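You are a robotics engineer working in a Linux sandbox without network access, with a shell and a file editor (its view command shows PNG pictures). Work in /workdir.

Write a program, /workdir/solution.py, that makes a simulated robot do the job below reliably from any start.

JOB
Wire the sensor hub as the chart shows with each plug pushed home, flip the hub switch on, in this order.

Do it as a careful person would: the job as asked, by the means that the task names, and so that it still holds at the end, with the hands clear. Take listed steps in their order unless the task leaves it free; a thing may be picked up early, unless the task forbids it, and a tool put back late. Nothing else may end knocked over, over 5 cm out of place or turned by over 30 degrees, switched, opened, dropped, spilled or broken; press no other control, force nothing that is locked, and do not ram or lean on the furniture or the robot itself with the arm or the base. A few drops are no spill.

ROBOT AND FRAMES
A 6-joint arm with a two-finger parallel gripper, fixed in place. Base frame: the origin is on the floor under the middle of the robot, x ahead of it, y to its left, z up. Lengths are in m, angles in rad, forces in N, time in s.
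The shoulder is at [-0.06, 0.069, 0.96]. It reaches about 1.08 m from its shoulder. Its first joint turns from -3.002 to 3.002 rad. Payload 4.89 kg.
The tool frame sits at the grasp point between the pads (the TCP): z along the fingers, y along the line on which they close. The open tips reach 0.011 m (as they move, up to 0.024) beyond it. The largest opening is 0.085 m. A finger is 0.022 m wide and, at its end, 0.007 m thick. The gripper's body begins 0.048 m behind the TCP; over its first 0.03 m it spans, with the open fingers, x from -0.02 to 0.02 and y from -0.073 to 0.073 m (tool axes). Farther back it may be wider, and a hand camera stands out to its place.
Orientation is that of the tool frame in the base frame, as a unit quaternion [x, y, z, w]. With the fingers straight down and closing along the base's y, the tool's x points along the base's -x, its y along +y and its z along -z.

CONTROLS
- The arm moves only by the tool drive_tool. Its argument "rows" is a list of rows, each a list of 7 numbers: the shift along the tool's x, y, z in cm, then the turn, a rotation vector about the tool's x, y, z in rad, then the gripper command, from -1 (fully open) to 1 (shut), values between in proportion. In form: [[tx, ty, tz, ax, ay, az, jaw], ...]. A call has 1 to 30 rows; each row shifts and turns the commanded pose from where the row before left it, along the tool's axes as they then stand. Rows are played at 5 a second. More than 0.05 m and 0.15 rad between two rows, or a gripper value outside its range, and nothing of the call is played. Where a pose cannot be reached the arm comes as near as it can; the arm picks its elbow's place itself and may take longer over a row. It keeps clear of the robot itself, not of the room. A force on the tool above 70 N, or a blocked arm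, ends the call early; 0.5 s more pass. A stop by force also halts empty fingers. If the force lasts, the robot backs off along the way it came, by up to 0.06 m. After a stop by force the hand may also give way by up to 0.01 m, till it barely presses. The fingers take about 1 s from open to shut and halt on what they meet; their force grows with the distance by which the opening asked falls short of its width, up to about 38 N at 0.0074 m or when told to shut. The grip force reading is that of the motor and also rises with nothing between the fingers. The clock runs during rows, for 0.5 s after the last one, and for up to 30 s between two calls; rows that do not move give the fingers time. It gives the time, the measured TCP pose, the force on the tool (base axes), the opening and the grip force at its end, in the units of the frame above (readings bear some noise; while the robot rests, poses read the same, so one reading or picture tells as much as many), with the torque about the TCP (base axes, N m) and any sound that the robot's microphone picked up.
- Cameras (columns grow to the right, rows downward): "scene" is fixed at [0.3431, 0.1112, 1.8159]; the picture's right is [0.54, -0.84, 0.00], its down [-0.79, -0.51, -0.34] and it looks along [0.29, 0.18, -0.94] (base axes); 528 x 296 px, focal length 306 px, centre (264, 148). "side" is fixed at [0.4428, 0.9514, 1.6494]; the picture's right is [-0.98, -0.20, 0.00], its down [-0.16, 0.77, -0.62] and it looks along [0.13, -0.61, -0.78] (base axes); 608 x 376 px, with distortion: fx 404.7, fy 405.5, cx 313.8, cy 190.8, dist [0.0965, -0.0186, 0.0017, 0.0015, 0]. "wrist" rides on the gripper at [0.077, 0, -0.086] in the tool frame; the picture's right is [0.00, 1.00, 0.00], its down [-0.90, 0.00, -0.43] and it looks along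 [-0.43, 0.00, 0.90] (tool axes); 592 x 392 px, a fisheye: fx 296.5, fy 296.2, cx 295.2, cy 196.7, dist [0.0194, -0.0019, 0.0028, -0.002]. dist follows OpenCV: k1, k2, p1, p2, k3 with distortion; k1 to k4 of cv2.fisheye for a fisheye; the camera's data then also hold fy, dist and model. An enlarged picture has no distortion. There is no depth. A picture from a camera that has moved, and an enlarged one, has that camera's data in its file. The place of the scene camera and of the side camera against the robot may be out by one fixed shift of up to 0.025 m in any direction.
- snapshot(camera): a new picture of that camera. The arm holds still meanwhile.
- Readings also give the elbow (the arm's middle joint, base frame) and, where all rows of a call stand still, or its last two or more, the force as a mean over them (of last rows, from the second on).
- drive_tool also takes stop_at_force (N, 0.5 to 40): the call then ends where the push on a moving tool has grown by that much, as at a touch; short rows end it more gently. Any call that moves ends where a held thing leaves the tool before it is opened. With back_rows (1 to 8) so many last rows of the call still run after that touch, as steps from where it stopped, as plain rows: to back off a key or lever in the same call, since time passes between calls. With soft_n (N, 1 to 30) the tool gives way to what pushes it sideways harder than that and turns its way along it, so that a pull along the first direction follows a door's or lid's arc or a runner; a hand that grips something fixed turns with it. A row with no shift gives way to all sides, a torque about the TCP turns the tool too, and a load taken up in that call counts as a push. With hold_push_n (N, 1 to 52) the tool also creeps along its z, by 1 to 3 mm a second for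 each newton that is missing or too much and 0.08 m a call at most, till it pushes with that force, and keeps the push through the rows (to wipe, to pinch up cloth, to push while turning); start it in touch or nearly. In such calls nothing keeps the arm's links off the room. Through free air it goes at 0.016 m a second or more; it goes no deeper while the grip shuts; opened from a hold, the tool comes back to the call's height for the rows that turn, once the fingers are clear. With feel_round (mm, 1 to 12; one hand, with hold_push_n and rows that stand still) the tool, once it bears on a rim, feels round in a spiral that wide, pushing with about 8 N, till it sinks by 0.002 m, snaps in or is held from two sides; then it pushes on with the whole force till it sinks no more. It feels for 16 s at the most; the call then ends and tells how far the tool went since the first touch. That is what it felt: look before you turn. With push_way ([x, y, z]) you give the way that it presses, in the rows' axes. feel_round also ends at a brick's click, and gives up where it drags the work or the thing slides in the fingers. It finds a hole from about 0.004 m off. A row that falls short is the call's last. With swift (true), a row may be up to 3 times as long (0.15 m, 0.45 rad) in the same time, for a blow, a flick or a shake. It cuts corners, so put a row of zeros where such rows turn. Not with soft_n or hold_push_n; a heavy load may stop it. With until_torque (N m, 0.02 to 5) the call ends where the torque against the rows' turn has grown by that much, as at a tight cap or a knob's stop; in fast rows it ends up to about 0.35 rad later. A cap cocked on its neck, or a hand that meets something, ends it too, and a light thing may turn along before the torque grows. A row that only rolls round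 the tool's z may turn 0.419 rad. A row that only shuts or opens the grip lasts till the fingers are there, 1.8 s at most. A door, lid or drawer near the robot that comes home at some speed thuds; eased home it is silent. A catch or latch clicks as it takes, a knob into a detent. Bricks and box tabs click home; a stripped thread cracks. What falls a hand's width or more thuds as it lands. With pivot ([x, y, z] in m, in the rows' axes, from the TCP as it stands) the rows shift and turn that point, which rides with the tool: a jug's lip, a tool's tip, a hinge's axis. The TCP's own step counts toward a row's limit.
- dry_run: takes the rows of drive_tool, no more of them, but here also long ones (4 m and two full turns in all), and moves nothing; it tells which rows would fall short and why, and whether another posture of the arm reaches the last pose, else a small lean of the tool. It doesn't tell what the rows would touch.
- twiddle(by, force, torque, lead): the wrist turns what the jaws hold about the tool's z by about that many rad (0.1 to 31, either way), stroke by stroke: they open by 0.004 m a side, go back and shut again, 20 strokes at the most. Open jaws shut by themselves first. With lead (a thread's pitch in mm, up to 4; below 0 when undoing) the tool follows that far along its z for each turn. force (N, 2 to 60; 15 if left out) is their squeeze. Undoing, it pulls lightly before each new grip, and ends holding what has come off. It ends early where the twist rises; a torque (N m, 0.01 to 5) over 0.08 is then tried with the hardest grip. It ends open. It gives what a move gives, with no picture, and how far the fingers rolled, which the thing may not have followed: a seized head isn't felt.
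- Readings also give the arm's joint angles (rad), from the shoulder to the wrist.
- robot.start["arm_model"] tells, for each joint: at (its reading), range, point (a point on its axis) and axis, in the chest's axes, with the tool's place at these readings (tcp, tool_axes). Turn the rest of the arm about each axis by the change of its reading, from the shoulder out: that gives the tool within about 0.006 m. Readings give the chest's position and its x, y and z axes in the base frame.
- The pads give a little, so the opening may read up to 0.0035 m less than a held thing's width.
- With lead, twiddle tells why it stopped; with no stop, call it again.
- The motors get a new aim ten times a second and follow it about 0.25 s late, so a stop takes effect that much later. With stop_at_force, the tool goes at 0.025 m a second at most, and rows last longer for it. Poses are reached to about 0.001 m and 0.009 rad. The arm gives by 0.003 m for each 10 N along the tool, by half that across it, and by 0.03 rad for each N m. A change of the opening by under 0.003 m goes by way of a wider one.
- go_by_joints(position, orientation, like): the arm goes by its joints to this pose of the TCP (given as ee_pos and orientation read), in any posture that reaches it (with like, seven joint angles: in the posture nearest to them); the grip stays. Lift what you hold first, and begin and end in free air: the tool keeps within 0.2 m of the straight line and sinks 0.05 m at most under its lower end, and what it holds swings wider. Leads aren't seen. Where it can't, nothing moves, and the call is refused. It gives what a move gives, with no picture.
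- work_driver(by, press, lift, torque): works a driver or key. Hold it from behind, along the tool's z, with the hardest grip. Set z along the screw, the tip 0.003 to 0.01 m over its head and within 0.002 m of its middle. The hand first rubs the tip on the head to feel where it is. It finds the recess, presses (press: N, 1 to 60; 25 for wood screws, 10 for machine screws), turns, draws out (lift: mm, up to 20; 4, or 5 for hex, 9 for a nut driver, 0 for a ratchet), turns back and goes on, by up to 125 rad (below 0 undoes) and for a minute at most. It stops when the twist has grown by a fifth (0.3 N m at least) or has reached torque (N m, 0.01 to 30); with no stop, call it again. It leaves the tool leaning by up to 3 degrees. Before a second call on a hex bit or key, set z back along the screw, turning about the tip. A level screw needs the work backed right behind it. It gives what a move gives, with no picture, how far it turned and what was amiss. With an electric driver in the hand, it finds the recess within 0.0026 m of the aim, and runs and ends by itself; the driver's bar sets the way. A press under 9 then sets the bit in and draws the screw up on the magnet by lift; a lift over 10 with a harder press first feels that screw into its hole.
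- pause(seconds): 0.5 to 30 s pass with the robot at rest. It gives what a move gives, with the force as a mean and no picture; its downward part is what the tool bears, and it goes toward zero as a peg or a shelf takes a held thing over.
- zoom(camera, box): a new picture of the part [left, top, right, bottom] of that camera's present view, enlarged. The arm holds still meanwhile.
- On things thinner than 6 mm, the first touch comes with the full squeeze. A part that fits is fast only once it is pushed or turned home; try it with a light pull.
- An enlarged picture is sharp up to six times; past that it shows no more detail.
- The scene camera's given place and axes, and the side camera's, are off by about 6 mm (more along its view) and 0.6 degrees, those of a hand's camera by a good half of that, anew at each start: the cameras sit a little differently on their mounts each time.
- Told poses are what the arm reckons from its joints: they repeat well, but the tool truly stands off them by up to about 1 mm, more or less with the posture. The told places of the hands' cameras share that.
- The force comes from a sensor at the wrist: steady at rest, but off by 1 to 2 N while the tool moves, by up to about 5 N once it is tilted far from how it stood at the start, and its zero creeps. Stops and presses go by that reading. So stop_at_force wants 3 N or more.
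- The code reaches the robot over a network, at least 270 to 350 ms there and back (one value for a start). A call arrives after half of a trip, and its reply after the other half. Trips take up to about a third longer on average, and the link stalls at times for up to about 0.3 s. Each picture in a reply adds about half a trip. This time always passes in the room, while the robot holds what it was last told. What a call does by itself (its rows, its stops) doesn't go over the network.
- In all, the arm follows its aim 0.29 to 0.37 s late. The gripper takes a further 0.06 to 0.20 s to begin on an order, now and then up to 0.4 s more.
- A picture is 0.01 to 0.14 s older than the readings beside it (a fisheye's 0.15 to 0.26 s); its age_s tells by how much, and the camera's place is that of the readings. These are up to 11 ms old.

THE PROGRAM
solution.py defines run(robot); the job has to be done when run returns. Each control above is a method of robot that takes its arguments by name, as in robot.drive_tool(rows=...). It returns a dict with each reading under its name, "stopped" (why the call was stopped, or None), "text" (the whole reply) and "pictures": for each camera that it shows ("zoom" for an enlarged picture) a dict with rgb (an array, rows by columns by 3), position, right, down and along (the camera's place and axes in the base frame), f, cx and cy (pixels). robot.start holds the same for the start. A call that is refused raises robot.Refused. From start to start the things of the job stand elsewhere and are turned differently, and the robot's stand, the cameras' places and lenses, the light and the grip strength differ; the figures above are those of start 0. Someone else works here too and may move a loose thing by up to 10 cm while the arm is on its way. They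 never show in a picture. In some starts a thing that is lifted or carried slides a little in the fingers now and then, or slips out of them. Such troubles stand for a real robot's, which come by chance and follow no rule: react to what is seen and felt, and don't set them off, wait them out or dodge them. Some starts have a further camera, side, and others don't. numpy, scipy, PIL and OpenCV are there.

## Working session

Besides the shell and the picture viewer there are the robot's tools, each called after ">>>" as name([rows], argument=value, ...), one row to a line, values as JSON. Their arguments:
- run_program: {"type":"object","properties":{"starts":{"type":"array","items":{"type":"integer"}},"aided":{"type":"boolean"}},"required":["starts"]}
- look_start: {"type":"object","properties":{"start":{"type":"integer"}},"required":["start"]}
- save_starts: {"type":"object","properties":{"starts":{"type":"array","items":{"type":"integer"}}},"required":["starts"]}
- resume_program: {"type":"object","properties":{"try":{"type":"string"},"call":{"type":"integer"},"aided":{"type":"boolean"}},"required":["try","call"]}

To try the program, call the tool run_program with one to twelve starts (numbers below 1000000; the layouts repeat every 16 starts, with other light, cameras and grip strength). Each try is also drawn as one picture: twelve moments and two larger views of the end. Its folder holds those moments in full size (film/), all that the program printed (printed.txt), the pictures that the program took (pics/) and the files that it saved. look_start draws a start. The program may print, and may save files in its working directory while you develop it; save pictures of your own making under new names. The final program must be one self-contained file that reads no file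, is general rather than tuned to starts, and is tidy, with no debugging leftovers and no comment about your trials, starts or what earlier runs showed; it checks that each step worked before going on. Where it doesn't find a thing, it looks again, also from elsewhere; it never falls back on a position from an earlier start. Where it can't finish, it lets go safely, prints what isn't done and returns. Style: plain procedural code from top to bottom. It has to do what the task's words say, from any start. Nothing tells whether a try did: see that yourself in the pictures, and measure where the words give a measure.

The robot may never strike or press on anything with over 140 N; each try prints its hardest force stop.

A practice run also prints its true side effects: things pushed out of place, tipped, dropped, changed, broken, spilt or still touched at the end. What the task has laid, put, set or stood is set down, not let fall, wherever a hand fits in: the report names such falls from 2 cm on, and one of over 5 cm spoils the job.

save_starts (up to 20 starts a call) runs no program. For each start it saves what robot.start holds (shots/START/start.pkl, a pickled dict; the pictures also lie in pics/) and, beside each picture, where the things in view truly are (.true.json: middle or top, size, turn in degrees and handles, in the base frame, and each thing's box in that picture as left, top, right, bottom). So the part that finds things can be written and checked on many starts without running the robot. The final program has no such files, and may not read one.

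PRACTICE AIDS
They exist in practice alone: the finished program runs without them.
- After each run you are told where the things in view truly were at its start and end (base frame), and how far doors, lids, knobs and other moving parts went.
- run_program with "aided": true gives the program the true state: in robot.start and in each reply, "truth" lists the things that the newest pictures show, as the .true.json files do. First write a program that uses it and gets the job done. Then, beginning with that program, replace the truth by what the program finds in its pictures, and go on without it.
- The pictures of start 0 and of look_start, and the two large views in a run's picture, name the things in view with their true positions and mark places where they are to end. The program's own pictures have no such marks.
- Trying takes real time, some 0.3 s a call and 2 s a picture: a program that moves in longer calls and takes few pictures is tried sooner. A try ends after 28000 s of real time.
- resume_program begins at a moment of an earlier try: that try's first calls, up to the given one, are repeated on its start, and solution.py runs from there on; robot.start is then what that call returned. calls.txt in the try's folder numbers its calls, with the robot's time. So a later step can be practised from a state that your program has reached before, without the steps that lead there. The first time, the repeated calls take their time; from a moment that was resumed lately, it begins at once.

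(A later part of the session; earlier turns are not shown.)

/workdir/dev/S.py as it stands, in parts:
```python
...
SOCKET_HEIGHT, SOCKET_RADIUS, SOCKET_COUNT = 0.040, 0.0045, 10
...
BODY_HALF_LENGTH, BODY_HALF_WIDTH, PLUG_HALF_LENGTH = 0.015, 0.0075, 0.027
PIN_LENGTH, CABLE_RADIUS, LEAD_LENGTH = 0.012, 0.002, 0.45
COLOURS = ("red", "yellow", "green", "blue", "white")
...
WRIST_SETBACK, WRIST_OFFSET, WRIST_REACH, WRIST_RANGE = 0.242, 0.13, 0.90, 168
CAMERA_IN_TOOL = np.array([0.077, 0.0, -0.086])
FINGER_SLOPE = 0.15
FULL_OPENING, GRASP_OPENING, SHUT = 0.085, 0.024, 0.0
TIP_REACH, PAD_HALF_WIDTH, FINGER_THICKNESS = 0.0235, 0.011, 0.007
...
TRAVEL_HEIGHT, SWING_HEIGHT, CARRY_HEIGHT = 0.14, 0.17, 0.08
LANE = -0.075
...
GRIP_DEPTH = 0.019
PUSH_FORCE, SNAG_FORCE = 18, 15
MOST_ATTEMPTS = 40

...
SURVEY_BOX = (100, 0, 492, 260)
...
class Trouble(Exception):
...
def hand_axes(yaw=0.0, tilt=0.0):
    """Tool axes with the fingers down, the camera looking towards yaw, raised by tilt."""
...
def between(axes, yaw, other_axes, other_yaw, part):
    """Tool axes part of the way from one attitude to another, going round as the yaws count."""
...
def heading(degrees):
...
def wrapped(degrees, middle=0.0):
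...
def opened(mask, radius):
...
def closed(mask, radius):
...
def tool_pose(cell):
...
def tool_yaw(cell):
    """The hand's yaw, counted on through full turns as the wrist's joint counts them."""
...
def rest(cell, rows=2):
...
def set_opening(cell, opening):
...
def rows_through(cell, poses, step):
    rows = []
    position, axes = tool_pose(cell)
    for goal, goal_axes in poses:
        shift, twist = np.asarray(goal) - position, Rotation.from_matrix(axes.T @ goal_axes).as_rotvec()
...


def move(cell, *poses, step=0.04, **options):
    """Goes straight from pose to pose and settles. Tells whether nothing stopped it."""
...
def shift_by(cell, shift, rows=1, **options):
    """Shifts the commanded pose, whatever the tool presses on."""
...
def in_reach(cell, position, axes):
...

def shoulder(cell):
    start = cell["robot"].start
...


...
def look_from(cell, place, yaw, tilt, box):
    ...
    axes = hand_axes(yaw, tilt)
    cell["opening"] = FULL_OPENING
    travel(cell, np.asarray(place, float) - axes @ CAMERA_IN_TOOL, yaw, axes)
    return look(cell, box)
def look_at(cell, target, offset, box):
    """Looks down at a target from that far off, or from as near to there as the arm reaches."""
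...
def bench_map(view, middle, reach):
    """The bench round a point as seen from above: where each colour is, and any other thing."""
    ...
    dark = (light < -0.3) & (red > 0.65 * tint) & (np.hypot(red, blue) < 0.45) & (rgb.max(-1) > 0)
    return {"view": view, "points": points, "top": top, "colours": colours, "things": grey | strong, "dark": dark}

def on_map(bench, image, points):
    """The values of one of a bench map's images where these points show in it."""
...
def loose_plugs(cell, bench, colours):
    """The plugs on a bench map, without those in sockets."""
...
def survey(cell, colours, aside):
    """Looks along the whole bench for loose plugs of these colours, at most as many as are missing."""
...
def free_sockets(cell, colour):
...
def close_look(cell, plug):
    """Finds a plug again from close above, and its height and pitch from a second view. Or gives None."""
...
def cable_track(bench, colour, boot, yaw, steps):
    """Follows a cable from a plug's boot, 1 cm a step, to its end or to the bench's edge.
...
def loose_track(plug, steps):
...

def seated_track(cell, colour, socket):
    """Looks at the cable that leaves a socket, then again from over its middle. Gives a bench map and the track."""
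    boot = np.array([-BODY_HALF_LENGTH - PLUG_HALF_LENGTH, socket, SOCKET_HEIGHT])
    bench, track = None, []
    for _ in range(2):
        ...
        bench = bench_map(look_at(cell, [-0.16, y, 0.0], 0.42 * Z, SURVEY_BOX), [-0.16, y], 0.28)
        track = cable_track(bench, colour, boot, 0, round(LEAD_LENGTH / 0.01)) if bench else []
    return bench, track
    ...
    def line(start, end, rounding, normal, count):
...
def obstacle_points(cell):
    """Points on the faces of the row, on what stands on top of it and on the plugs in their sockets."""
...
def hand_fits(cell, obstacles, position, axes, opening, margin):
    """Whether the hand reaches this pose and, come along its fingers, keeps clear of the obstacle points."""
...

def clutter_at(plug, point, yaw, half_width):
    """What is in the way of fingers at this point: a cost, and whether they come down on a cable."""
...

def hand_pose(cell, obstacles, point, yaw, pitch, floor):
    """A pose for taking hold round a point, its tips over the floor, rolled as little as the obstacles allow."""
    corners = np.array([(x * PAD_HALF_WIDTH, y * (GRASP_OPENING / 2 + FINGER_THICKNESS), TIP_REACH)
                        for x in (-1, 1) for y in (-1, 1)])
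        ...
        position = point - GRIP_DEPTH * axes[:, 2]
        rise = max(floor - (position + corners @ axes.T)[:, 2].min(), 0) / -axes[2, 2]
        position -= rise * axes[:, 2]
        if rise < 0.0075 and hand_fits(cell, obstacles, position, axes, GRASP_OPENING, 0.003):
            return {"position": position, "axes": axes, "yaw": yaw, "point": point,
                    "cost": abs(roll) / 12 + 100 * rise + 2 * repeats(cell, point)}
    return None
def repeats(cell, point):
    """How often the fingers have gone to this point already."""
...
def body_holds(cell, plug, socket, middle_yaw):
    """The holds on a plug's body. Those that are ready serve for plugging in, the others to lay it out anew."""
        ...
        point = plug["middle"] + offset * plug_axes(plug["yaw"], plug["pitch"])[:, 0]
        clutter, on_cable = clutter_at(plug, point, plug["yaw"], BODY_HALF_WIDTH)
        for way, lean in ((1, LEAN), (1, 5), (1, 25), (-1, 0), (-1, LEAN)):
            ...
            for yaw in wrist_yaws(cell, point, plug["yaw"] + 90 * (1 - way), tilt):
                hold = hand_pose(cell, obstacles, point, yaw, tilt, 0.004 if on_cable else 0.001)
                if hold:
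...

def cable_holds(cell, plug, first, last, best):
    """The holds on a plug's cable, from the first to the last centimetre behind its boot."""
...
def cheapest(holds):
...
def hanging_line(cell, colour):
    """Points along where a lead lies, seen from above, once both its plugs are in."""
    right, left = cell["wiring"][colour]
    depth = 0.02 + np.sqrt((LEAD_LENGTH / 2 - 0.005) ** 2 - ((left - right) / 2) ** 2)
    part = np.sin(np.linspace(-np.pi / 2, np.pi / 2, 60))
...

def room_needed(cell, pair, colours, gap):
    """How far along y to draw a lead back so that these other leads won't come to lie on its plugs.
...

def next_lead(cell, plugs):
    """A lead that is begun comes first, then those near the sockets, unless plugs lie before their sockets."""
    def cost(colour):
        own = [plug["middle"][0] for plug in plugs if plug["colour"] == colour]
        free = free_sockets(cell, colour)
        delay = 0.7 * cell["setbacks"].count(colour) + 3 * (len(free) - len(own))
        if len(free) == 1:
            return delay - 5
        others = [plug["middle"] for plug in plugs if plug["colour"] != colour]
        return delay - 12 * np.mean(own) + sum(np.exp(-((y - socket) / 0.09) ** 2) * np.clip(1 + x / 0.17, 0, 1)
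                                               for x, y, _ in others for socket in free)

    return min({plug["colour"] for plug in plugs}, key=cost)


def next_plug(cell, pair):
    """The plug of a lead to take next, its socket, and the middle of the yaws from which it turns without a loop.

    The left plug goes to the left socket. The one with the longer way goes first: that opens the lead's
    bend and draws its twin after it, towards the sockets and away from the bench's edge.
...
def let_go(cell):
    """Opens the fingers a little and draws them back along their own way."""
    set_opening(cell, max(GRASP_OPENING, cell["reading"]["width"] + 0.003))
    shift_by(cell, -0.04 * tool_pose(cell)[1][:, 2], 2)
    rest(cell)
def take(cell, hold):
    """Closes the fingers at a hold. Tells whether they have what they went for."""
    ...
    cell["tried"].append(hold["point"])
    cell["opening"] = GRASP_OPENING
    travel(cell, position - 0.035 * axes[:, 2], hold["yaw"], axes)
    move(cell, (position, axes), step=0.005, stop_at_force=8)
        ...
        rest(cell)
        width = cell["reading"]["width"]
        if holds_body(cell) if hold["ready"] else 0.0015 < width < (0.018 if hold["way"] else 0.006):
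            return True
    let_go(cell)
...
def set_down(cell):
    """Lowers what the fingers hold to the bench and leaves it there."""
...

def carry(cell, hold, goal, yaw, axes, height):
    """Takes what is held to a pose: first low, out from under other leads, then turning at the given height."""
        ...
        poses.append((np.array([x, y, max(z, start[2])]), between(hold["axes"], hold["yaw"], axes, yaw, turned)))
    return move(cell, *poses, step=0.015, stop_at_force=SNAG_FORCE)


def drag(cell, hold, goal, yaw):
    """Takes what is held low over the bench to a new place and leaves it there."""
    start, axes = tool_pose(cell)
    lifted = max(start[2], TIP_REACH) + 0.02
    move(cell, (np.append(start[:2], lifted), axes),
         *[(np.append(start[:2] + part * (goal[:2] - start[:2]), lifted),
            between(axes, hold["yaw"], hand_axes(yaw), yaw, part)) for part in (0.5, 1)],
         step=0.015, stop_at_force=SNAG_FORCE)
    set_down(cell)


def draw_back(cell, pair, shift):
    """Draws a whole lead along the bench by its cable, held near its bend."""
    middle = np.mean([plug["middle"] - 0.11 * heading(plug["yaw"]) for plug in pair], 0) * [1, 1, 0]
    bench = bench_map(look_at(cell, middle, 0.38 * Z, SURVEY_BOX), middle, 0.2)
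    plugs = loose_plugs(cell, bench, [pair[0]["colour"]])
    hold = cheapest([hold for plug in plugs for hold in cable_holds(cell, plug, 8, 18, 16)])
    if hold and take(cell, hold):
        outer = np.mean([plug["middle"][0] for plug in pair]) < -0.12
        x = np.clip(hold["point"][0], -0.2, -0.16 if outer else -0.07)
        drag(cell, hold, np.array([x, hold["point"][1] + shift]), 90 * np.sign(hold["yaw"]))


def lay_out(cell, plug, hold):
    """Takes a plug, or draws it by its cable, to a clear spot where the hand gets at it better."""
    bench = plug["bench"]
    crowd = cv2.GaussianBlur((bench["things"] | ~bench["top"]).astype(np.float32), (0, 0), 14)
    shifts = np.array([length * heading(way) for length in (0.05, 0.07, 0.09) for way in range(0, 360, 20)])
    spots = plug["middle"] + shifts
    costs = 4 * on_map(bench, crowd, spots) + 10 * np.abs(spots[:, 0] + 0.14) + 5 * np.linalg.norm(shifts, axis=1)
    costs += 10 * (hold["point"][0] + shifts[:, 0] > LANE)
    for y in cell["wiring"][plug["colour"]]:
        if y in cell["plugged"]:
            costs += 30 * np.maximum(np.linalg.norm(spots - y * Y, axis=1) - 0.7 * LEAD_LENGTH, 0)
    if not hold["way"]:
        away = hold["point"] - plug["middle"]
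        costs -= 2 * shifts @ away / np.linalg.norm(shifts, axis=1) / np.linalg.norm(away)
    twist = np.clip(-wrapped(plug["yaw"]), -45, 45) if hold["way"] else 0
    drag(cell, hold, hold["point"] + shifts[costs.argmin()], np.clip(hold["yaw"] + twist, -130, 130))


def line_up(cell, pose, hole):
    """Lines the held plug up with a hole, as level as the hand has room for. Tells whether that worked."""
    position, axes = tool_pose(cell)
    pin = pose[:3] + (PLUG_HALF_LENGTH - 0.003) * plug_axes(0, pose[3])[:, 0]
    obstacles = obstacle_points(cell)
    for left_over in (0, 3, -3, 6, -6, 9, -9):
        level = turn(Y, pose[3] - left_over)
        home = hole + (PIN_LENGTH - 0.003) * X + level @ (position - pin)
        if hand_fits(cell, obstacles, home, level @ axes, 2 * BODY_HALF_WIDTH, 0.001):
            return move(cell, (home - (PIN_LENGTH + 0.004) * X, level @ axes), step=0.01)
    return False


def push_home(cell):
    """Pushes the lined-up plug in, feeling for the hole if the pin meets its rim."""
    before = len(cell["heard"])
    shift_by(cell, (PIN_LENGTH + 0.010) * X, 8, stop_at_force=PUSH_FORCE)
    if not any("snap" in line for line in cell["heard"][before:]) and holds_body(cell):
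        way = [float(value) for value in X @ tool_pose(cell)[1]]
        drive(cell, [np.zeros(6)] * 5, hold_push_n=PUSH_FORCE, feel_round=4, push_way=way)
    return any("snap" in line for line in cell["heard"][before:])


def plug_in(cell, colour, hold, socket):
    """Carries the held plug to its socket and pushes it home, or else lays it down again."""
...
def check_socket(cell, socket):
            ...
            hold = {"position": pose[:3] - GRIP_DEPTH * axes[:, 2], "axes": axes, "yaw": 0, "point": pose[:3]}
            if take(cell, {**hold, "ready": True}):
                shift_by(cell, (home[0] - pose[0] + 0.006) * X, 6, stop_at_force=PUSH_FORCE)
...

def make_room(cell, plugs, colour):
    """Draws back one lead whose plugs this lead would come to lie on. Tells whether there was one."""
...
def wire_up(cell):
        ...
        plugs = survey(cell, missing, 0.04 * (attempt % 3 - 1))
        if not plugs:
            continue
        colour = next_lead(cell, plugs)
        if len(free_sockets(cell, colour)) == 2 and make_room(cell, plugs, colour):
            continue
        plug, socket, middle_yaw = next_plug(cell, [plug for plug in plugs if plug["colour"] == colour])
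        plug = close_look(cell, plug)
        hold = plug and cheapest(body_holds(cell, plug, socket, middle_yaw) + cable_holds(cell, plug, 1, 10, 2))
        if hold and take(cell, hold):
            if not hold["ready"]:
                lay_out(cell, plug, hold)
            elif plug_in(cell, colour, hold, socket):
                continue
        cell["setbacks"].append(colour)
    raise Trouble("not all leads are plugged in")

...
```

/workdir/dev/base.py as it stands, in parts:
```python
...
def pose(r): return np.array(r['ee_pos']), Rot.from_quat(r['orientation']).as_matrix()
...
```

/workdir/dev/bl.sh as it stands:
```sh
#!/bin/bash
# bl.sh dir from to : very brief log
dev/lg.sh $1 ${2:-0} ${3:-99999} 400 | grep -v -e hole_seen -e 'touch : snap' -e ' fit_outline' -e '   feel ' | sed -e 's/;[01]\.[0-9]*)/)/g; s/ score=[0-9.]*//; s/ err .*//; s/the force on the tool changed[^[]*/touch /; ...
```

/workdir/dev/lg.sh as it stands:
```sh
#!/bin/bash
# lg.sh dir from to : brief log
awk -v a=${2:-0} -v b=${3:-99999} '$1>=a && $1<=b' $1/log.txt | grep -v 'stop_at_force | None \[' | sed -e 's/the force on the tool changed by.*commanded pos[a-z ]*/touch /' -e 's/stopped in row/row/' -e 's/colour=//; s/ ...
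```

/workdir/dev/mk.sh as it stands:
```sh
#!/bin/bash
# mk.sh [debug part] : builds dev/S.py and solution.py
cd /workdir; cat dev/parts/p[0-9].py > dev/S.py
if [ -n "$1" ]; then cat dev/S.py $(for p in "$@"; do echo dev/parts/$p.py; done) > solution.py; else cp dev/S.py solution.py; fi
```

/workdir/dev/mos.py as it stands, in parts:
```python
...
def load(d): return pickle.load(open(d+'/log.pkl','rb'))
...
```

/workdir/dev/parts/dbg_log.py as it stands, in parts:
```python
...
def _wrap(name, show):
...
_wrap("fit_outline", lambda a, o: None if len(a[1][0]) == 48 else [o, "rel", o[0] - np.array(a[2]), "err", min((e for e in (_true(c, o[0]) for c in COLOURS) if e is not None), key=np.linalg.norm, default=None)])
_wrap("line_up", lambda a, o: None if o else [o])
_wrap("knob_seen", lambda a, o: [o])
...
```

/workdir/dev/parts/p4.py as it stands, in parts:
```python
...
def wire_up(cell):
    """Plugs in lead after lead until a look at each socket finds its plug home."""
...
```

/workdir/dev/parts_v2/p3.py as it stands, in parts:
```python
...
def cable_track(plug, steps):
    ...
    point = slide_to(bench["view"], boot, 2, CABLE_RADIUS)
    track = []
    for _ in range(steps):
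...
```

```bash
cd /workdir/dev; cp -r parts parts_v2b; python3 - <<'EOF'
import re
def sub(path, old, new, count=1):
    s = open(path).read()
    assert old in s, (path, old[:60])
    open(path, 'w').write(s.replace(old, new, count))
def swap(path, name, new):
    s = open(path).read()
    m = re.search(r'^def %s\(.*?(?=^def |^# -----|\Z)' % name, s, re.S | re.M)
    assert m, name
    tail = '' if m.end() == len(s) else '\n\n'
    open(path, 'w').write(s[:m.start()] + (new.strip('\n') + '\n' + tail if new else '') + s[m.end():])
open('ed.py', 'w').write('''import re
def sub(path, old, new, count=1):
    path = '/workdir/dev/parts/' + path
    s = open(path).read()
    assert old in s, (path, old[:60])
    open(path, 'w').write(s.replace(old, new, count))
def swap(path, name, new):
    path = '/workdir/dev/parts/' + path
    s = open(path).read()
    m = re.search(r'^def %s\\(.*?(?=^def |^# -----|\\Z)' % name, s, re.S | re.M)
    assert m, name
    tail = '' if m.end() == len(s) else '\\n\\n'
    open(path, 'w').write(s[:m.start()] + (new.strip('\\n') + '\\n' + tail if new else '') + s[m.end():])
''')
EOF
python3 - <<'EOF'
import sys; sys.path.insert(0,'/workdir/dev')
from ed import *
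sub('p0.py', 'PIN_LENGTH, CABLE_RADIUS, LEAD_LENGTH = 0.012, 0.002, 0.45', 'PIN_LENGTH, CABLE_RADIUS, LEAD_LENGTH = 0.012, 0.002, 0.47')
sub('p0.py', 'FULL_OPENING, GRASP_OPENING, SHUT = 0.085, 0.024, 0.0', 'FULL_OPENING, GRASP_OPENING, NARROW_OPENING, SHUT = 0.085, 0.024, 0.013, 0.0')
sub('p0.py', 'PUSH_FORCE, SNAG_FORCE = 18, 15\nMOST_ATTEMPTS = 40', 'PUSH_FORCE, SNAG_FORCE = 18, 7\nMOST_ATTEMPTS = 60')
sub('p4.py', '(LEAD_LENGTH / 2 - 0.005)', '(LEAD_LENGTH / 2 - 0.015)')

sub('p1.py', '''def shoulder(cell):''', '''def within_reach(cell, position, axes):
    """The nearest place at the same height that the tool reaches with these axes."""
    way = (position - WRIST_SETBACK * axes[:, 2] - shoulder(cell))
    most = np.sqrt((WRIST_REACH - 0.002) ** 2 - way[2] ** 2)
    return position - way * [1, 1, 0] * max(1 - most / np.linalg.norm(way[:2]), 0)


def shoulder(cell):''')
swap('p1.py', 'travel', '''
def rise(cell):
    """Lifts the hand clear of the equipment. It gives way to a cable that hangs on a finger."""
    for _ in range(8):
        position, axes = tool_pose(cell)
        clear = within_reach(cell, np.append(position[:2], TRAVEL_HEIGHT), axes)
        if position[2] > TRAVEL_HEIGHT - 0.005 or move(cell, (clear, axes), step=0.005, stop_at_force=SNAG_FORCE):
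            return
        pull = np.array(cell["reading"]["contact_force"]) @ cell["axes"]
        shift_by(cell, 0.015 * pull / np.linalg.norm(pull), 3, stop_at_force=SNAG_FORCE)
        rest(cell)


def travel(cell, goal, yaw, axes, opening):
    """Rises, crosses over while it turns and sets the fingers, and comes down to the goal."""
    rise(cell)
    cell["opening"] = opening
    above = within_reach(cell, np.append(goal[:2], max(goal[2], TRAVEL_HEIGHT)), axes)
    for _ in range(3):
        here, here_axes = tool_pose(cell)
        start_yaw = tool_yaw(cell)
        poses = [(here + part * (above - here), between(here_axes, start_yaw, axes, yaw, part))
                 for part in ((1 / 3, 2 / 3, 1) if abs(yaw - start_yaw) > 120 else (1,))]
        move(cell, *poses, (goal, axes))
        if np.linalg.norm(tool_pose(cell)[0] - goal) < 0.01:
            return
''')
sub('p1.py', '''    cell["opening"] = FULL_OPENING
    travel(cell, np.asarray(place, float) - axes @ CAMERA_IN_TOOL, yaw, axes)''', '''    travel(cell, np.asarray(place, float) - axes @ CAMERA_IN_TOOL, yaw, axes, FULL_OPENING)''')
sub('p1.py', '''    cell["opening"] = FULL_OPENING
    travel(cell, place - axes @ CAMERA_IN_TOOL, 0, axes)''', '''    travel(cell, place - axes @ CAMERA_IN_TOOL, 0, axes, FULL_OPENING)''')
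sub('p5.py', '''    cell["opening"] = GRASP_OPENING
    travel(cell, position + 0.035 * Z, yaw, axes)''', '''    travel(cell, position + 0.035 * Z, yaw, axes, GRASP_OPENING)''')
sub('p5.py', '''    position, axes = tool_pose(cell)
    move(cell, (np.append(position[:2], max(position[2], 0.3)), axes))''', '''    rise(cell)
    position, axes = tool_pose(cell)
    move(cell, (within_reach(cell, np.append(position[:2], max(position[2], 0.3)), axes), axes))''')

swap('p4.py', 'clutter_at', '''
def clutter_at(bench, colour, point, yaw, half_width, opening):
    """What is in the way of fingers round a thing at this point: a cost, and whether they come down on a cable."""
    along, across = np.mgrid[-0.012:0.0121:0.001, -0.024:0.0241:0.001]
    points = point + along[..., None] * heading(yaw) + across[..., None] * heading(yaw + 90)
    beside = (np.abs(across) > half_width + 0.003) & (np.abs(across) < opening / 2 + FINGER_THICKNESS + 0.001)
    inside = beside & (np.abs(across) < opening / 2 + 0.003)
    things, thick = on_map(bench, bench["things"], points), on_map(bench, bench["thick"], points)
    crossing = sum(on_map(bench, mask, points) for other, mask in bench["cables"].items() if other != colour)
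    care = 1 if half_width > CABLE_RADIUS else 4
    cost = 40 * thick[beside].mean() + care * (2 * things[beside].mean() + 3 * things[inside].mean())
    return cost + 40 * crossing[np.abs(across) < half_width].mean(), things[beside].mean() > 0.01
''')
sub('p3.py', '''    return {"view": view, "points": points, "top": top, "colours": colours, "things": grey | strong, "dark": dark}''',
'''    return {"view": view, "points": points, "top": top, "colours": colours, "dark": dark,
            "things": grey | strong, "thick": opened(grey | strong, 4),
            "cables": {colour: opened(mask, 1) for colour, mask in colours.items()}}''')
sub('p4.py', 'def hand_pose(cell, obstacles, point, yaw, pitch, floor):', 'def hand_pose(cell, obstacles, point, yaw, pitch, opening, floor):')
sub('p4.py', 'y * (GRASP_OPENING / 2 + FINGER_THICKNESS), TIP_REACH)', 'y * (opening / 2 + FINGER_THICKNESS), TIP_REACH)')
sub('p4.py', '''        rise = max(floor - (position + corners @ axes.T)[:, 2].min(), 0) / -axes[2, 2]
        position -= rise * axes[:, 2]
        if rise < 0.0075 and hand_fits(cell, obstacles, position, axes, GRASP_OPENING, 0.003):
            return {"position": position, "axes": axes, "yaw": yaw, "point": point,
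                    "cost": abs(roll) / 12 + 100 * rise + 2 * repeats(cell, point)}''',
'''        short = max(floor - (position + corners @ axes.T)[:, 2].min(), 0) / -axes[2, 2]
        position -= short * axes[:, 2]
        if short < 0.0075 and hand_fits(cell, obstacles, position, axes, opening, 0.003):
            return {"position": position, "axes": axes, "yaw": yaw, "point": point, "opening": opening,
                    "cost": abs(roll) / 12 + 100 * short + 2 * repeats(cell, point)}''')
sub('p4.py', 'clutter_at(plug, point, plug["yaw"], BODY_HALF_WIDTH)', '''clutter_at(plug["bench"], plug["colour"], point, plug["yaw"],
                                       BODY_HALF_WIDTH, GRASP_OPENING)''')
sub('p4.py', 'point, yaw, tilt, 0.004 if on_cable', 'point, yaw, tilt, GRASP_OPENING, 0.004 if on_cable')
swap('p4.py', 'cable_holds', '''
def cable_holds(cell, bench, colour, track, best):
    """The holds along a cable's track, the cheaper the nearer they are to its best point."""
    obstacles = obstacle_points(cell)
    holds = []
    for k, (point, yaw) in enumerate(track):
        for opening, extra in ((GRASP_OPENING, 0.0), (NARROW_OPENING, 0.7)):
            hold = hand_pose(cell, obstacles, point, wrapped(2 * yaw) / 2, 0, opening, 0.0)
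            if hold and hold["position"][2] < TIP_REACH + 0.002:
                clutter, _ = clutter_at(bench, colour, point, yaw, CABLE_RADIUS, opening)
                hold["cost"] += 4.5 + extra + clutter + 0.3 * abs(k - best)
                holds.append({**hold, "ready": False, "way": 0})
    return holds
''')

swap('p4.py', 'room_needed', '''
def parking_lane(pair):
    """The x along which a lead is drawn back: near to where it lies, but away from the bench's edge."""
    x = np.mean([plug["middle"][0] for plug in pair])
    return np.clip(x, -0.19, -0.16 if x < -0.12 else -0.07)


def room_needed(cell, pair, line, gap):
    """How far along y to draw a lead back so that another won't come to lie on its plugs along this line.

    A lead whose sockets are behind it must also come out from under the other, or it would hook round it.
    """
    back = -np.sign(sum(heading(plug["yaw"])[1] for plug in pair))
    behind = back * (np.mean(cell["wiring"][pair[0]["colour"]]) - pair[0]["middle"][1]) > 0
    for shift in back * np.arange(0, 0.26, 0.01):
        ways = np.vstack([line - plug["middle"] * [1, 1, 0] - shift * Y for plug in pair])
        blocked = behind and ((np.abs(ways[:, 0]) < gap) & (back * ways[:, 1] > 0)).any()
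        if np.linalg.norm(ways, axis=1).min() > gap and not blocked:
            return shift
    return 0.0


def leads_in_the_way(cell, plugs, colour, line):
    """The loose leads on whose plugs a lead would come to lie: their plugs, and how far to draw them back."""
    pairs = [[plug for plug in plugs if plug["colour"] == other] for other in COLOURS if other != colour]
    return [(pair, room_needed(cell, pair, line, 0.055) or room_needed(cell, pair, line, 0.03))
            for pair in pairs if len(pair) == 2 and room_needed(cell, pair, line, 0.03)]
''')
swap('p4.py', 'next_lead', '''
def next_lead(cell, plugs):
    """A lead that is begun comes first, then those that lie near the sockets and have the least in their way."""
    def cost(colour):
        own = [plug["middle"][0] for plug in plugs if plug["colour"] == colour]
        free = free_sockets(cell, colour)
        delay = 0.5 * cell["setbacks"].count(colour)
        if len(free) == 1:
            return delay - 5
        if not own:
            return delay + 10
        others = [plug["middle"] for plug in plugs if plug["colour"] != colour]
        before = sum(np.exp(-((y - socket) / 0.09) ** 2) * np.clip(1 + x / 0.17, 0, 1)
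                     for x, y, _ in others for socket in free)
        shifts = [abs(shift) for _, shift in leads_in_the_way(cell, plugs, colour, hanging_line(cell, colour))]
        return delay + 3 * (2 - len(own)) - 15 * np.mean(own) - 3 * np.mean(free) + before + 12 * sum(shifts)

    return min((colour for colour in COLOURS if free_sockets(cell, colour)), key=cost)
''')
sub('p4.py', '''    set_opening(cell, max(GRASP_OPENING, cell["reading"]["width"] + 0.003))
    shift_by(cell, -0.04 * tool_pose(cell)[1][:, 2], 2)''', '''    width = cell["reading"]["width"]
    set_opening(cell, max(min(width + 0.009, GRASP_OPENING), width + 0.003))
    shift_by(cell, -0.04 * tool_pose(cell)[1][:, 2], 8, stop_at_force=SNAG_FORCE)''')
sub('p4.py', '''    cell["opening"] = GRASP_OPENING
    travel(cell, position - 0.035 * axes[:, 2], hold["yaw"], axes)''', '''    travel(cell, position - 0.045 * axes[:, 2], hold["yaw"], axes, hold["opening"])''')
sub('p4.py', '''{**hold, "ready": True}''', '''{**hold, "opening": GRASP_OPENING, "ready": True}''')
sub('p4.py', '''def carry(cell, hold''', '''def pull_through(cell, poses):
    """Takes what is held from pose to pose. Where its lead snags, it goes back a little. Tells whether it got there."""
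    path = [tool_pose(cell)[0]]
    poses = [(within_reach(cell, position, axes), axes) for position, axes in poses]
    if move(cell, *poses, step=0.015, stop_at_force=SNAG_FORCE):
        return True
    position, axes = tool_pose(cell)
    path = np.vstack([np.linspace(start, end, 20) for start, end in zip(path + [p for p, _ in poses], [p for p, _ in poses])])
    done = path[:np.linalg.norm(path - position, axis=1).argmin() + 1]
    earlier = [point for point in done if np.linalg.norm(point - position) > 0.04]
    move(cell, (earlier[-1] if earlier else path[0], axes), step=0.015, stop_at_force=SNAG_FORCE)
    return False


def carry(cell, hold''')
sub('p4.py', '''    return move(cell, *poses, step=0.015, stop_at_force=SNAG_FORCE)


def drag''', '''    return pull_through(cell, poses)


def drag''')
swap('p4.py', 'drag', '''
def drag(cell, hold, goal, yaw):
    """Takes what is held low over the bench to a new place and leaves it there."""
    start, axes = tool_pose(cell)
    low = max(start[2], TIP_REACH)
    pull_through(cell, [(np.append(start[:2] + part * (goal[:2] - start[:2]), low + lift),
                         between(axes, hold["yaw"], hand_axes(yaw), yaw, part))
                        for part, lift in ((0, 0.012), (0.3, 0.022), (1, 0.022))])
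    set_down(cell)
''')
swap('p4.py', 'draw_back', '''
def draw_back(cell, pair, shift):
    """Draws a whole lead along the bench by its cable, held near its bend."""
    colour = pair[0]["colour"]
    middle = np.mean([plug["middle"] - 0.11 * heading(plug["yaw"]) for plug in pair], 0) * [1, 1, 0]
    bench = bench_map(look_at(cell, middle, 0.38 * Z, SURVEY_BOX), middle, 0.2)
    hold = cheapest([hold for plug in loose_plugs(cell, bench, [colour])
                     for hold in cable_holds(cell, bench, colour, loose_track(plug, 18)[2:], 14)
                     if in_reach(cell, hold["position"] + 0.6 * shift * Y, hold["axes"])])
    if hold and take(cell, hold):
        drag(cell, hold, np.array([parking_lane(pair), hold["point"][1] + shift]), 90 * np.sign(hold["yaw"]))
''')
swap('p4.py', 'lay_out', '''
def lay_out(cell, plug, hold):
    """Takes a plug, or draws it by its cable, to a clear spot where the hand gets at it better."""
    bench, colour = plug["bench"], plug["colour"]
    crowd = bench["thick"] | ~bench["top"] | (bench["things"] & ~closed(bench["colours"][colour], 2))
    crowd = cv2.GaussianBlur(crowd.astype(np.float32), (0, 0), 14)
    shifts = np.array([length * heading(way) for length in (0.05, 0.07, 0.09, 0.11) for way in range(0, 360, 20)])
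    spots, goals = plug["middle"] + shifts, hold["point"] + shifts
    costs = 5 * on_map(bench, crowd, spots) + 10 * np.abs(spots[:, 0] + 0.14) + 5 * np.linalg.norm(shifts, axis=1)
    costs += 10 * (goals[:, 0] > LANE) + 30 * np.maximum(-0.24 - goals[:, 0], 0)
    costs += [10 * (not in_reach(cell, goal, hand_axes())) for goal in goals]
    away = hold["point"] - plug["middle"]
    for y in set(cell["wiring"][colour]) & set(cell["plugged"]):
        tether = 0.85 * (LEAD_LENGTH - np.linalg.norm(away))
        costs += 30 * np.maximum(np.linalg.norm(goals - seated_boot(y), axis=1) - tether, 0)
    if not hold["way"]:
        costs -= 2 * shifts @ away / np.linalg.norm(shifts, axis=1) / np.linalg.norm(away)
    twist = np.clip(-wrapped(plug["yaw"]), -45, 45) if hold["way"] else 0
    drag(cell, hold, goals[costs.argmin()], np.clip(hold["yaw"] + twist, -130, 130))


def haul_in(cell, hold, socket, tether):
    """Lifts a lead that hangs over the bench's edge and lays it down along the bench."""
    boot, start = seated_boot(socket), hold["position"]
    side = 1 if start[1] < socket else -1
    poses = []
    for x, aside, z, twist in ((-0.18, -0.02, 0.14, 0), (-0.04, 0.03, 0.24, 10), (-0.07, 0.13, 0.17, 30),
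                               (-0.11, 0.17, 0.06, 45)):
        way = np.array([x, start[1] + side * aside, z]) - boot
        way *= min(tether / np.linalg.norm(way), 1)
        poses.append((boot + way, hand_axes(hold["yaw"] + side * twist)))
    pull_through(cell, poses)
    set_down(cell)


def fetch(cell, colour):
    """Follows a lead from its socket and draws its hidden or hanging plug out onto the open bench."""
    socket, = set(cell["wiring"][colour]) & set(cell["plugged"])
    bench, track = seated_track(cell, colour, socket)
    hold = cheapest(cable_holds(cell, bench, colour, track[:11:-1], 1))
    if hold and take(cell, hold):
        end, yaw = track[-1]
        if on_map(bench, bench["top"], end[None] - 0.025 * X)[0] < 0.5:
            steps = np.argmin([np.linalg.norm(point - hold["point"]) for point, _ in track])
            haul_in(cell, hold, socket, 0.0085 * steps)
        else:
            lay_out(cell, {"colour": colour, "middle": end - PLUG_HALF_LENGTH * heading(yaw), "bench": bench}, hold)
''')
sub('p3.py', '''def seated_track(''', '''def seated_boot(socket):
    return np.array([-BODY_HALF_LENGTH - PLUG_HALF_LENGTH, socket, SOCKET_HEIGHT])


def seated_track(''')
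sub('p3.py', '''    boot = np.array([-BODY_HALF_LENGTH - PLUG_HALF_LENGTH, socket, SOCKET_HEIGHT])
    bench, track = None, []''', '''    track = []''')
sub('p3.py', 'cable_track(bench, colour, boot, 0, round', 'cable_track(bench, colour, seated_boot(socket), 0, round')
swap('p4.py', 'make_room', '''
def make_room(cell, plugs, colour, line):
    """Draws back one lead that is in the way of this line, or first one that is in that lead's way.

    Tells whether there was one.
    """
    for pair, shift in leads_in_the_way(cell, plugs, colour, line):
        other = pair[0]["colour"]
        if cell["drawn"].count((other, colour)) < 2:
            start = np.array([parking_lane(pair), pair[0]["middle"][1] + shift, 0.0])
            parked = np.linspace(start, start + np.sign(shift) * 0.55 * LEAD_LENGTH * Y, 30)
            if not make_room(cell, [plug for plug in plugs if plug["colour"] != colour], other, parked):
                cell["drawn"].append((other, colour))
                draw_back(cell, pair, shift)
            return True
    return False


def work_on(cell, colour, pair):
    """Plugs in one plug of a lead, or else brings it to where it is easier to take. Tells whether it went in."""
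    hold = None
    if pair:
        rough, socket, middle_yaw = next_plug(cell, pair)
        plug = close_look(cell, rough)
        holds = body_holds(cell, plug, socket, middle_yaw) if plug else []
        if plug or len(free_sockets(cell, colour)) == 2:
            plug = plug or rough
            holds += cable_holds(cell, plug["bench"], colour, loose_track(plug, 14)[1:], 1)
        hold = cheapest(holds)
    if len(free_sockets(cell, colour)) == 1 and (hold is None or hold["cost"] > 11):
        fetch(cell, colour)
    elif hold and take(cell, hold):
        if hold["ready"]:
            return plug_in(cell, colour, hold, socket)
        lay_out(cell, plug, hold)
    return False
''')
sub('p4.py', '''        if not plugs:
            continue
        colour = next_lead(cell, plugs)
        if len(free_sockets(cell, colour)) == 2 and make_room(cell, plugs, colour):
            continue
        plug, socket, middle_yaw = next_plug(cell, [plug for plug in plugs if plug["colour"] == colour])
        plug = close_look(cell, plug)
        hold = plug and cheapest(body_holds(cell, plug, socket, middle_yaw) + cable_holds(cell, plug, 1, 10, 2))
        if hold and take(cell, hold):
            if not hold["ready"]:
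                lay_out(cell, plug, hold)
            elif plug_in(cell, colour, hold, socket):
                continue
        cell["setbacks"].append(colour)
''', '''        colour = next_lead(cell, plugs)
        if len(free_sockets(cell, colour)) == 2 and make_room(cell, plugs, colour, hanging_line(cell, colour)):
            continue
        if not work_on(cell, colour, [plug for plug in plugs if plug["colour"] == colour]):
            cell["setbacks"].append(colour)
''')
sub('dbg_log.py', '''_wrap("line_up"''', '''_wrap("seated_track", lambda a, o: [a[1], len(o[1]), o[1] and o[1][-1][0][:2]])
_wrap("haul_in", lambda a, o: [tool_pose(a[0])[0], a[3]])
_wrap("pull_through", lambda a, o: None if o else [o])
_wrap("line_up"''')
EOF
cd /workdir; grep -n 'travel(\|cell\["opening"\] =' dev/parts/p2.py; dev/mk.sh; python3 -m pyflakes dev/S.py 2>&1 | head
cat > dev/t20.py <<'EOF'
import sys,re; sys.path.insert(0,'dev')
from mos import *
for d in sys.argv[1:]:
    L=load(d); c=dict(L[-1]['cell']); c.update(plugged={},setbacks=[],drawn=[])
    l=[l for l in open(d+'/log.txt') if ' survey' in l][0]
    N={x[0]:x for x in S.COLOURS}
    P=[dict(colour=N[k],middle=np.array([int(x),int(y),7.5])/1000,yaw=int(a)) for k,x,y,a in re.findall(r'(\w)\((-?\d+),(-?\d+),(-?\d+);',l)]
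    out=[]
    def db(cell,pair,shift):
        out.append('%s%+d'%(pair[0]['colour'][0],round(shift*100))); x=S.parking_lane(pair)
        for k,p in enumerate(pair): p['middle']=np.array([x+.016*(k-.5),p['middle'][1]+shift,.0075]); p['yaw']=90*np.sign(p['yaw'])
    S.draw_back=db
    while len(c['plugged'])<10:
        col=S.next_lead(c,P)
        if S.make_room(c,P,col,S.hanging_line(c,col)): continue
        out.append(col[0].upper()); P=[p for p in P if p['colour']!=col]
        for y in c['wiring'][col]: c['plugged'][y]=col
    print(d[-2:],*out)
EOF
python3 dev/t20.py runs/009_* runs/011_*
```

```text
python3.13: No module named pyflakes
50 y-7 g-6 R W G Y B
51 y-15 W G R Y B
52 y-5 R b+8 y-7 w-11 G Y W B
53 y-17 w-10 G Y W R B
70 y-14 R w-14 G Y W B
71 y-9 w-10 G Y W R B
72 y-12 w-9 G W R Y B
73 R Y b+9 w-7 G W B
74 b+4 y-11 w-6 G W R Y B
75 b+6 y-15 w-5 G W R Y B
76 w-9 Y r+7 w-5 G W R B
77 y-5 R B y-6 w-15 G Y W
78 y-11 w-13 G W R Y B
79 b+7 y-16 w-11 G W R Y B
80 b+5 y-16 R w-14 G Y W B
81 y-17 w-17 G W R Y B
```

```bash
cd /workdir; python3 - <<'EOF'
import sys; sys.path.insert(0,'/workdir/dev')
from ed import *
swap('p4.py', 'next_lead', '''
def next_lead(cell, plugs):
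    """A lead that is begun comes first, then those that lie near the sockets, from the left.

    A lead waits while plugs lie before its sockets, or if one that has made way already is in its way again.
    """
    def cost(colour):
        own = [plug["middle"][0] for plug in plugs if plug["colour"] == colour]
        free = free_sockets(cell, colour)
        delay = 0.5 * cell["setbacks"].count(colour)
        if len(free) == 1 or not own:
            return delay + (-5 if len(free) == 1 else 15)
        others = [plug["middle"] for plug in plugs if plug["colour"] != colour]
        before = sum(np.exp(-((y - socket) / 0.09) ** 2) * np.clip(1 + x / 0.17, 0, 1)
                     for x, y, _ in others for socket in free)
        drawn = {other for other, reason in cell["drawn"] if reason != colour}
        again = sum(pair[0]["colour"] in drawn
                    for pair, _ in leads_in_the_way(cell, plugs, colour, hanging_line(cell, colour)))
        return delay + 3 * (2 - len(own)) - 20 * np.mean(own) - 4 * np.mean(free) + 2.5 * before + 4 * again

    return min((colour for colour in COLOURS if free_sockets(cell, colour)), key=cost)
''')
EOF
dev/mk.sh; python3 dev/t20.py runs/009_* runs/011_*
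```

```text
50 w-16 r+5 y-8 W G R Y B
51 y-15 w-11 G W R Y B
52 b+8 y-12 w-11 G W R Y B
53 y-17 w-10 G Y W R B
70 y-14 w-14 G W R B Y
71 y-9 w-10 G Y w-25 R B W
72 y-12 w-9 G W R Y B
73 b+9 y-12 w-7 G W R B Y
74 b+4 y-11 w-6 G y-25 w-25 R Y B W
75 b+6 y-15 w-5 G W R Y B
76 r+7 y-13 w-15 G W R Y B
77 b+8 y-11 w-15 G Y w-25 R B W
78 y-11 w-13 G W R Y B
79 b+7 y-16 w-11 G W R Y B
80 b+5 y-16 w-14 G W R Y B
81 y-17 w-17 G W R Y B
```

```bash
cd /workdir; python3 - <<'EOF'
import sys; sys.path.insert(0,'/workdir/dev')
from ed import *
sub('p4.py', '''        drawn = {other for other, reason in cell["drawn"] if reason != colour}
        again = sum(pair[0]["colour"] in drawn
                    for pair, _ in leads_in_the_way(cell, plugs, colour, hanging_line(cell, colour)))
        return delay + 3 * (2 - len(own)) - 20 * np.mean(own) - 4 * np.mean(free) + 2.5 * before + 4 * again
''', '''        again = sum(pair[0]["colour"] in drawn
                    for pair, _ in leads_in_the_way(cell, plugs, colour, hanging_line(cell, colour)))
        return (delay + 3 * (2 - len(own)) - 20 * np.mean(own) - 4 * np.mean(free) + 2.5 * before
                + 4 * again - 2 * (colour in drawn))
''')
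sub('p4.py', '''    def cost(colour):
        own =''', '''    drawn = {colour for colour, reason in cell["drawn"] if not free_sockets(cell, reason)}

    def cost(colour):
        own =''')
sub('p4.py', "A lead waits while plugs lie before its sockets, or if one that has made way already is in its way again.",
 "A lead waits while plugs lie before its sockets. One that has made way already goes before it must do so again.")
EOF
dev/mk.sh; python3 dev/t20.py runs/009_* runs/011_* | tr '\n' ';'
cat > dev/res.py <<'EOF'
# res.py DIR call [body-file] : builds solution.py that resumes with the cell state of that moment
import sys,subprocess; sys.path.insert(0,'dev')
from mos import *
d,n=sys.argv[1],int(sys.argv[2]); L=load('runs/'+d); c=[e for e in L if e['n']<=n][-1]['cell']
body=open(sys.argv[3]).read() if len(sys.argv)>3 else "    wire_up(cell)\n"
r=lambda v: 'np.array(%r)'%np.asarray(v).tolist()
open('dev/parts/dbg_res.py','w').write(f'''

def _run(robot):
    cell = {{"robot": robot, "reading": robot.start, "opening": FULL_OPENING, "heard": [], "tried": [], "setbacks": [], "drawn": [],
            "mount": {r(c['mount'])}, "origin": {r(c['origin'])}, "axes": {r(c['axes'])}, "sockets": {[float(y) for y in c['sockets']]},
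            "wiring": { {k:[float(y) for y in v] for k,v in c['wiring'].items()} }, "plugged": { {float(k):v for k,v in c['plugged'].items()} }}}
    _C["cell"] = cell
{body}
def shoulder(cell):
    return (np.array([0.06, 0.0, 0.96]) - cell["origin"]) @ cell["axes"]
''')
subprocess.run(['dev/mk.sh','dbg_log','dbg_res'])
print(c['plugged'])
EOF
python3 - <<'EOF'
import pickle,glob,numpy as np
for f in sorted(glob.glob('/workdir/shots/*/start.pkl'))[:16]:
    s=pickle.load(open(f,'rb')); print(f.split('/')[-2], np.round(np.array(s['chest position'])+np.array(s['arm_model']['point'][0])@s['chest axes'],3),end='; ')
EOF
dev/bl.sh runs/011_start80 480 640 1 | cut -c1-140
```

```text
50 w-16 r+7 w-10 G y-8 W R Y B;51 y-15 w-11 G W R Y B;52 b+8 y-12 w-11 G W R Y B;53 y-17 w-10 G W R Y B;70 y-14 w-14 G W R Y B;71 y-9 w-10 G W R Y B;72 y-12 w-9 G W R Y B;73 b+9 y-12 w-7 G W R B Y;74 b+4 y-11 w-6 G W R Y B;75 b+6 y-15 w-5 G W R Y B;76 r+7 y-13 w-15 G W R Y B;77 b+8 y-11 w-15 G W R Y B;78 y-11 w-13 G W R Y B;79 b+7 y-16 w-11 G W R Y B;80 b+5 y-16 w-14 G W R Y B;81 y-17 w-17 G W R Y B;0 [ 0.06 -0.    0.96]; 1 [ 0.06 -0.    0.96]; 10 [0.06 0.   0.96]; 11 [ 0.06 -0.    0.96]; 12 [0.06 0.   0.96]; 13 [0.06 0.   0.96]; 14 [ 0.06 -0.    0.96]; 15 [0.06 0.   0.96]; 2 [ 0.06 -0.    0.96]; 3 [ 0.06 -0.    0.96]; 4 [0.06 0.   0.96]; 5 [0.06 0.   0.96]; 6 [0.06 0.   0.96]; 7 [ 0.06 -0.    0.96]; 8 [ 0.06 -0.    0.96]; 9 [0.06 0.   0.96];  492 c197 plug_in blue True
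 502 c203 survey b(-205,207,76) w(-209,-216,92) w(-179,-218,92) y(-235,-261,88) y(-172,-274,72)
 502 c203 next_plug blue [-205 207] 0.103 110
 508 c207 close_look {blue [-205 208 7] yaw=77 pitch=-0}
 519 c211 take True {yaw=77 point=[-205 205 7] cost=0.131 R l15 way=1} tilt 15 w 14.8
 543 c219 plug_in blue True
 553 c225 survey w(-209,-216,92) w(-179,-218,92) y(-235,-261,88) y(-172,-274,72)
 553 c225 next_plug white [-209 -215] 0.063 0
 559 c229 close_look {white [-209 -215 11] yaw=92 pitch=9}
 571 c233 take True {yaw=92 point=[-209 -218 11] cost=0.040 R l15 way=1} tilt 24 w 15.2
 605 c242 plug_in white True
 616 c248 survey y(-174,-273,76) y(-236,-260,88)
 616 c248 next_plug yellow [-236 -259] 0.233 0
 622 c252 close_look {yellow [-235 -260 10] yaw=88 pitch=4}
 633 c256 take True {yaw=88 point=[-235 -263 9] cost=0.040 R l15 way=1} tilt 19 w 15.2
```

```bash
cd /workdir; cat > dev/body1.txt <<'EOF'
    global MOST_ATTEMPTS
    MOST_ATTEMPTS = 3
    try: wire_up(cell)
    except Trouble: pass
    survey(cell, COLOURS, 0)
EOF
python3 dev/res.py 011_start80 248 dev/body1.txt; sed -n 240,250p runs/011_start80/calls.txt | cut -c1-100
```

```text
{np.float64(0.3132688259300949): 'green', np.float64(0.023278175704067264): 'green', np.float64(-0.18669023214464497): 'red', np.float64(-0.016695757598501892): 'red', np.float64(-0.10664035986236219): 'blue', np.float64(0.10326325744864037): 'blue', np.float64(0.06326082633053307): 'white'}
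240 603.1 s drive_tool
241 604.5 s drive_tool
242 605.9 s drive_tool
243 609.3 s drive_tool
244 609.6 s zoom
245 612.7 s drive_tool
246 613.0 s zoom
247 616.5 s drive_tool
248 616.9 s zoom
249 619.6 s drive_tool
250 619.9 s zoom
```

>>> resume_program(try="011_start80", call=248, aided=true)

```text
start 80: the program ran to its end; ended at 845 s after 76 calls; force stops 0; side effects: none; picture: runs/012_start80/film.png
truly, at the start (base frame, m): green lead middle [0.673, 0.043, 0.743]; green plug middle [0.712, 0.175, 0.747], turned 64.0 degrees; green plug middle [0.748, 0.159, 0.747], turned 67.0 degrees; yellow lead middle [0.568, 0.032, 0.743]; yellow plug middle [0.582, 0.17, 0.747], turned 68.0 degrees; yellow plug middle [0.62, 0.16, 0.747], turned 77.0 degrees; blue lead middle [0.686, 0.695, 0.743]; blue plug middle [0.614, 0.578, 0.747], turned 67.0 degrees; blue plug middle [0.651, 0.562, 0.747], turned 74.0 degrees; red lead middle [0.736, 0.61, 0.743]; red plug middle [0.707, 0.475, 0.747], turned 93.0 degrees; red plug middle [0.747, 0.472, 0.747], turned 85.0 degrees; white lead middle [0.627, 0.32, 0.743]; white plug middle [0.589, 0.452, 0.747], turned 97.0 degrees; white plug middle [0.628, 0.457, 0.747], turned 99.0 degrees; hub switch middle [0.84, 0.285, 0.823], turned to 0.0 degrees (shut 0.0, open 90.0)
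truly, at the end (base frame, m): green lead middle [0.664, 0.454, 0.76]; green plug middle [0.775, 0.599, 0.78], turned -75.0 degrees; green plug middle [0.775, 0.31, 0.78], turned -134.0 degrees; yellow lead middle [0.634, 0.36, 0.756]; yellow plug middle [0.775, 0.52, 0.781], turned 173.0 degrees; yellow plug middle [0.629, 0.127, 0.748], turned 100.0 degrees; blue lead middle [0.65, 0.294, 0.759]; blue plug middle [0.775, 0.18, 0.78], turned -42.0 degrees; blue plug middle [0.775, 0.39, 0.78], turned -17.0 degrees; red lead middle [0.648, 0.191, 0.756]; red plug middle [0.775, 0.1, 0.78], turned -28.0 degrees; red plug middle [0.775, 0.27, 0.78], turned 4.0 degrees; white lead middle [0.679, 0.189, 0.767]; white plug middle [0.774, 0.35, 0.78], turned 129.0 degrees; white plug middle [0.775, 0.02, 0.781], turned -179.0 degrees; hub switch middle [0.84, 0.285, 0.823], turned to 0.0 degrees (shut 0.0, open 90.0)
truly, parts that move: hub switch turns from 0 (shut) to 90 (open) degrees: 0 at the start, 0 to 0 on the way, 0 at the end
plugged 9 setbacks ['white'] t 844.2
```

```bash
cd /workdir; dev/bl.sh runs/012_start80 0 9999 1 | cut -c1-160; python3 dev/mos.py 012_start80:0:999
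```

```text
 626 c6 survey y(-173,-274,76) y(-235,-260,88)
 632 c10 seated_track white 23 [-256 31]
 642 c14 take True {yaw=12 point=[-248 37 2] opening=0.024 cost=4 - way=0} tilt 0 w 3.2
 675 c20 haul_in [-109 207 67] 0.179
 691 c27 survey w(-222,91,-136) y(-174,-274,76) y(-236,-261,88)
 691 c27 next_plug white [-221 90] -0.267 -110
 698 c31 close_look {white [-220 91 10] yaw=-135 pitch=1}
 711 c35 take True {yaw=-135 point=[-218 93 10] opening=0.024 cost=0.040 R l15 way=1} tilt 16 w 14.8
 740 c41 row 5: touch [-36 -267 59] F -2 -1 0 w 15.2
 751 c45 plug_in white True
 764 c52 survey y(-173,-274,76) y(-235,-261,88)
 764 c52 next_plug yellow [-235 -260] 0.233 0
 773 c56 close_look {yellow [-235 -260 10] yaw=87 pitch=3}
 784 c60 take True {yaw=87 point=[-235 -263 9] opening=0.024 cost=0.040 R l15 way=1} tilt 18 w 15.2
 828 c69 plug_in yellow True
 844 c76 survey y(-160,-159,-80)
```

View /workdir/dev/g.png

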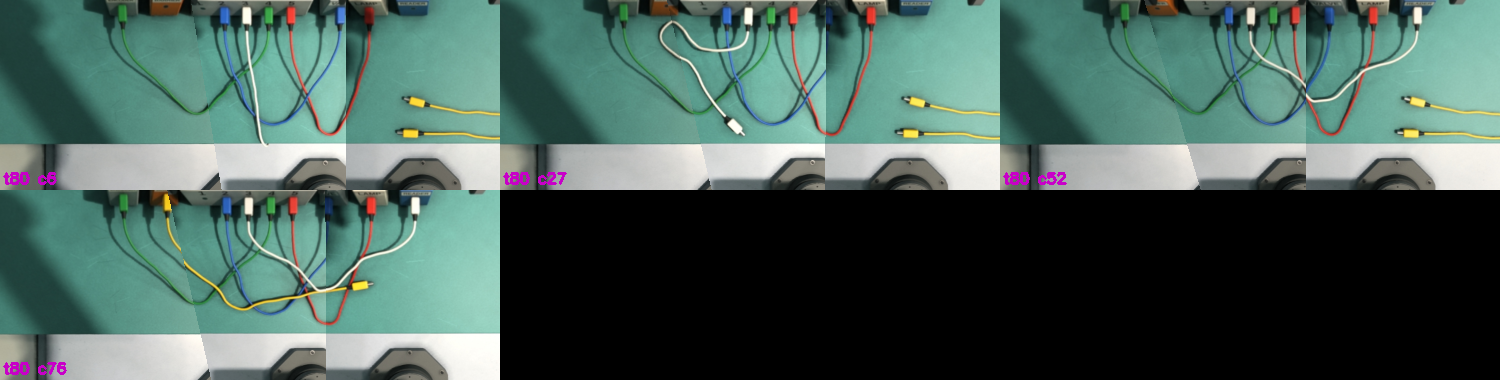

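```bash
cd /workdir; sed -i 's/(-0.11, 0.17, 0.06, 45)/(-0.09, 0.17, 0.06, 45)/; s/(-0.07, 0.13, 0.17, 30)/(-0.06, 0.13, 0.17, 30)/' dev/parts/p4.py; python3 dev/res.py 011_start76 159 dev/body1.txt; dev/bl.sh runs/011_start76 300 420 1 | cut -c1-140
```

```text
{np.float64(0.3126330145303492): 'green', np.float64(0.02261700352530531): 'green', np.float64(-0.18736232816855292): 'red'}
 302 c125 take True {yaw=-80 point=[-129 -184 2] cost=5 - way=0} tilt 0 w 3.1
 319 c130 draw_back white -0.210
 331 c136 survey b(-205,299,-100) b(-165,291,-100) r(-90,139,-88) r(-58,140,-88) w(-155,-228,88) w(-170,-214,80) y(-143,-270,100) y(-188,-22
 331 c136 next_plug red [-90 138] -0.187 0
 338 c140 close_look {red [-90 140 7] yaw=-90 pitch=0}
 349 c144 take True {yaw=-90 point=[-90 143 7] cost=0.112 R l15 way=1} tilt 15 w 15.0
 384 c153 plug_in red True
 395 c159 survey b(-205,299,-100) b(-165,291,-100) w(-171,-214,84) w(-154,-229,88) y(-143,-271,100) y(-188,-228,88)
 395 c159 next_plug yellow [-187 -228] 0.233 0
 403 c163 close_look {yellow [-187 -228 10] yaw=85 pitch=3}
 410 c165 row 9: touch [-187 -244 34] F -1 0 2 w 23.5
 415 c168 take True {yaw=-95 point=[-188 -248 9] cost=6 - l15 way=-1} tilt 12 w 15.3
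```

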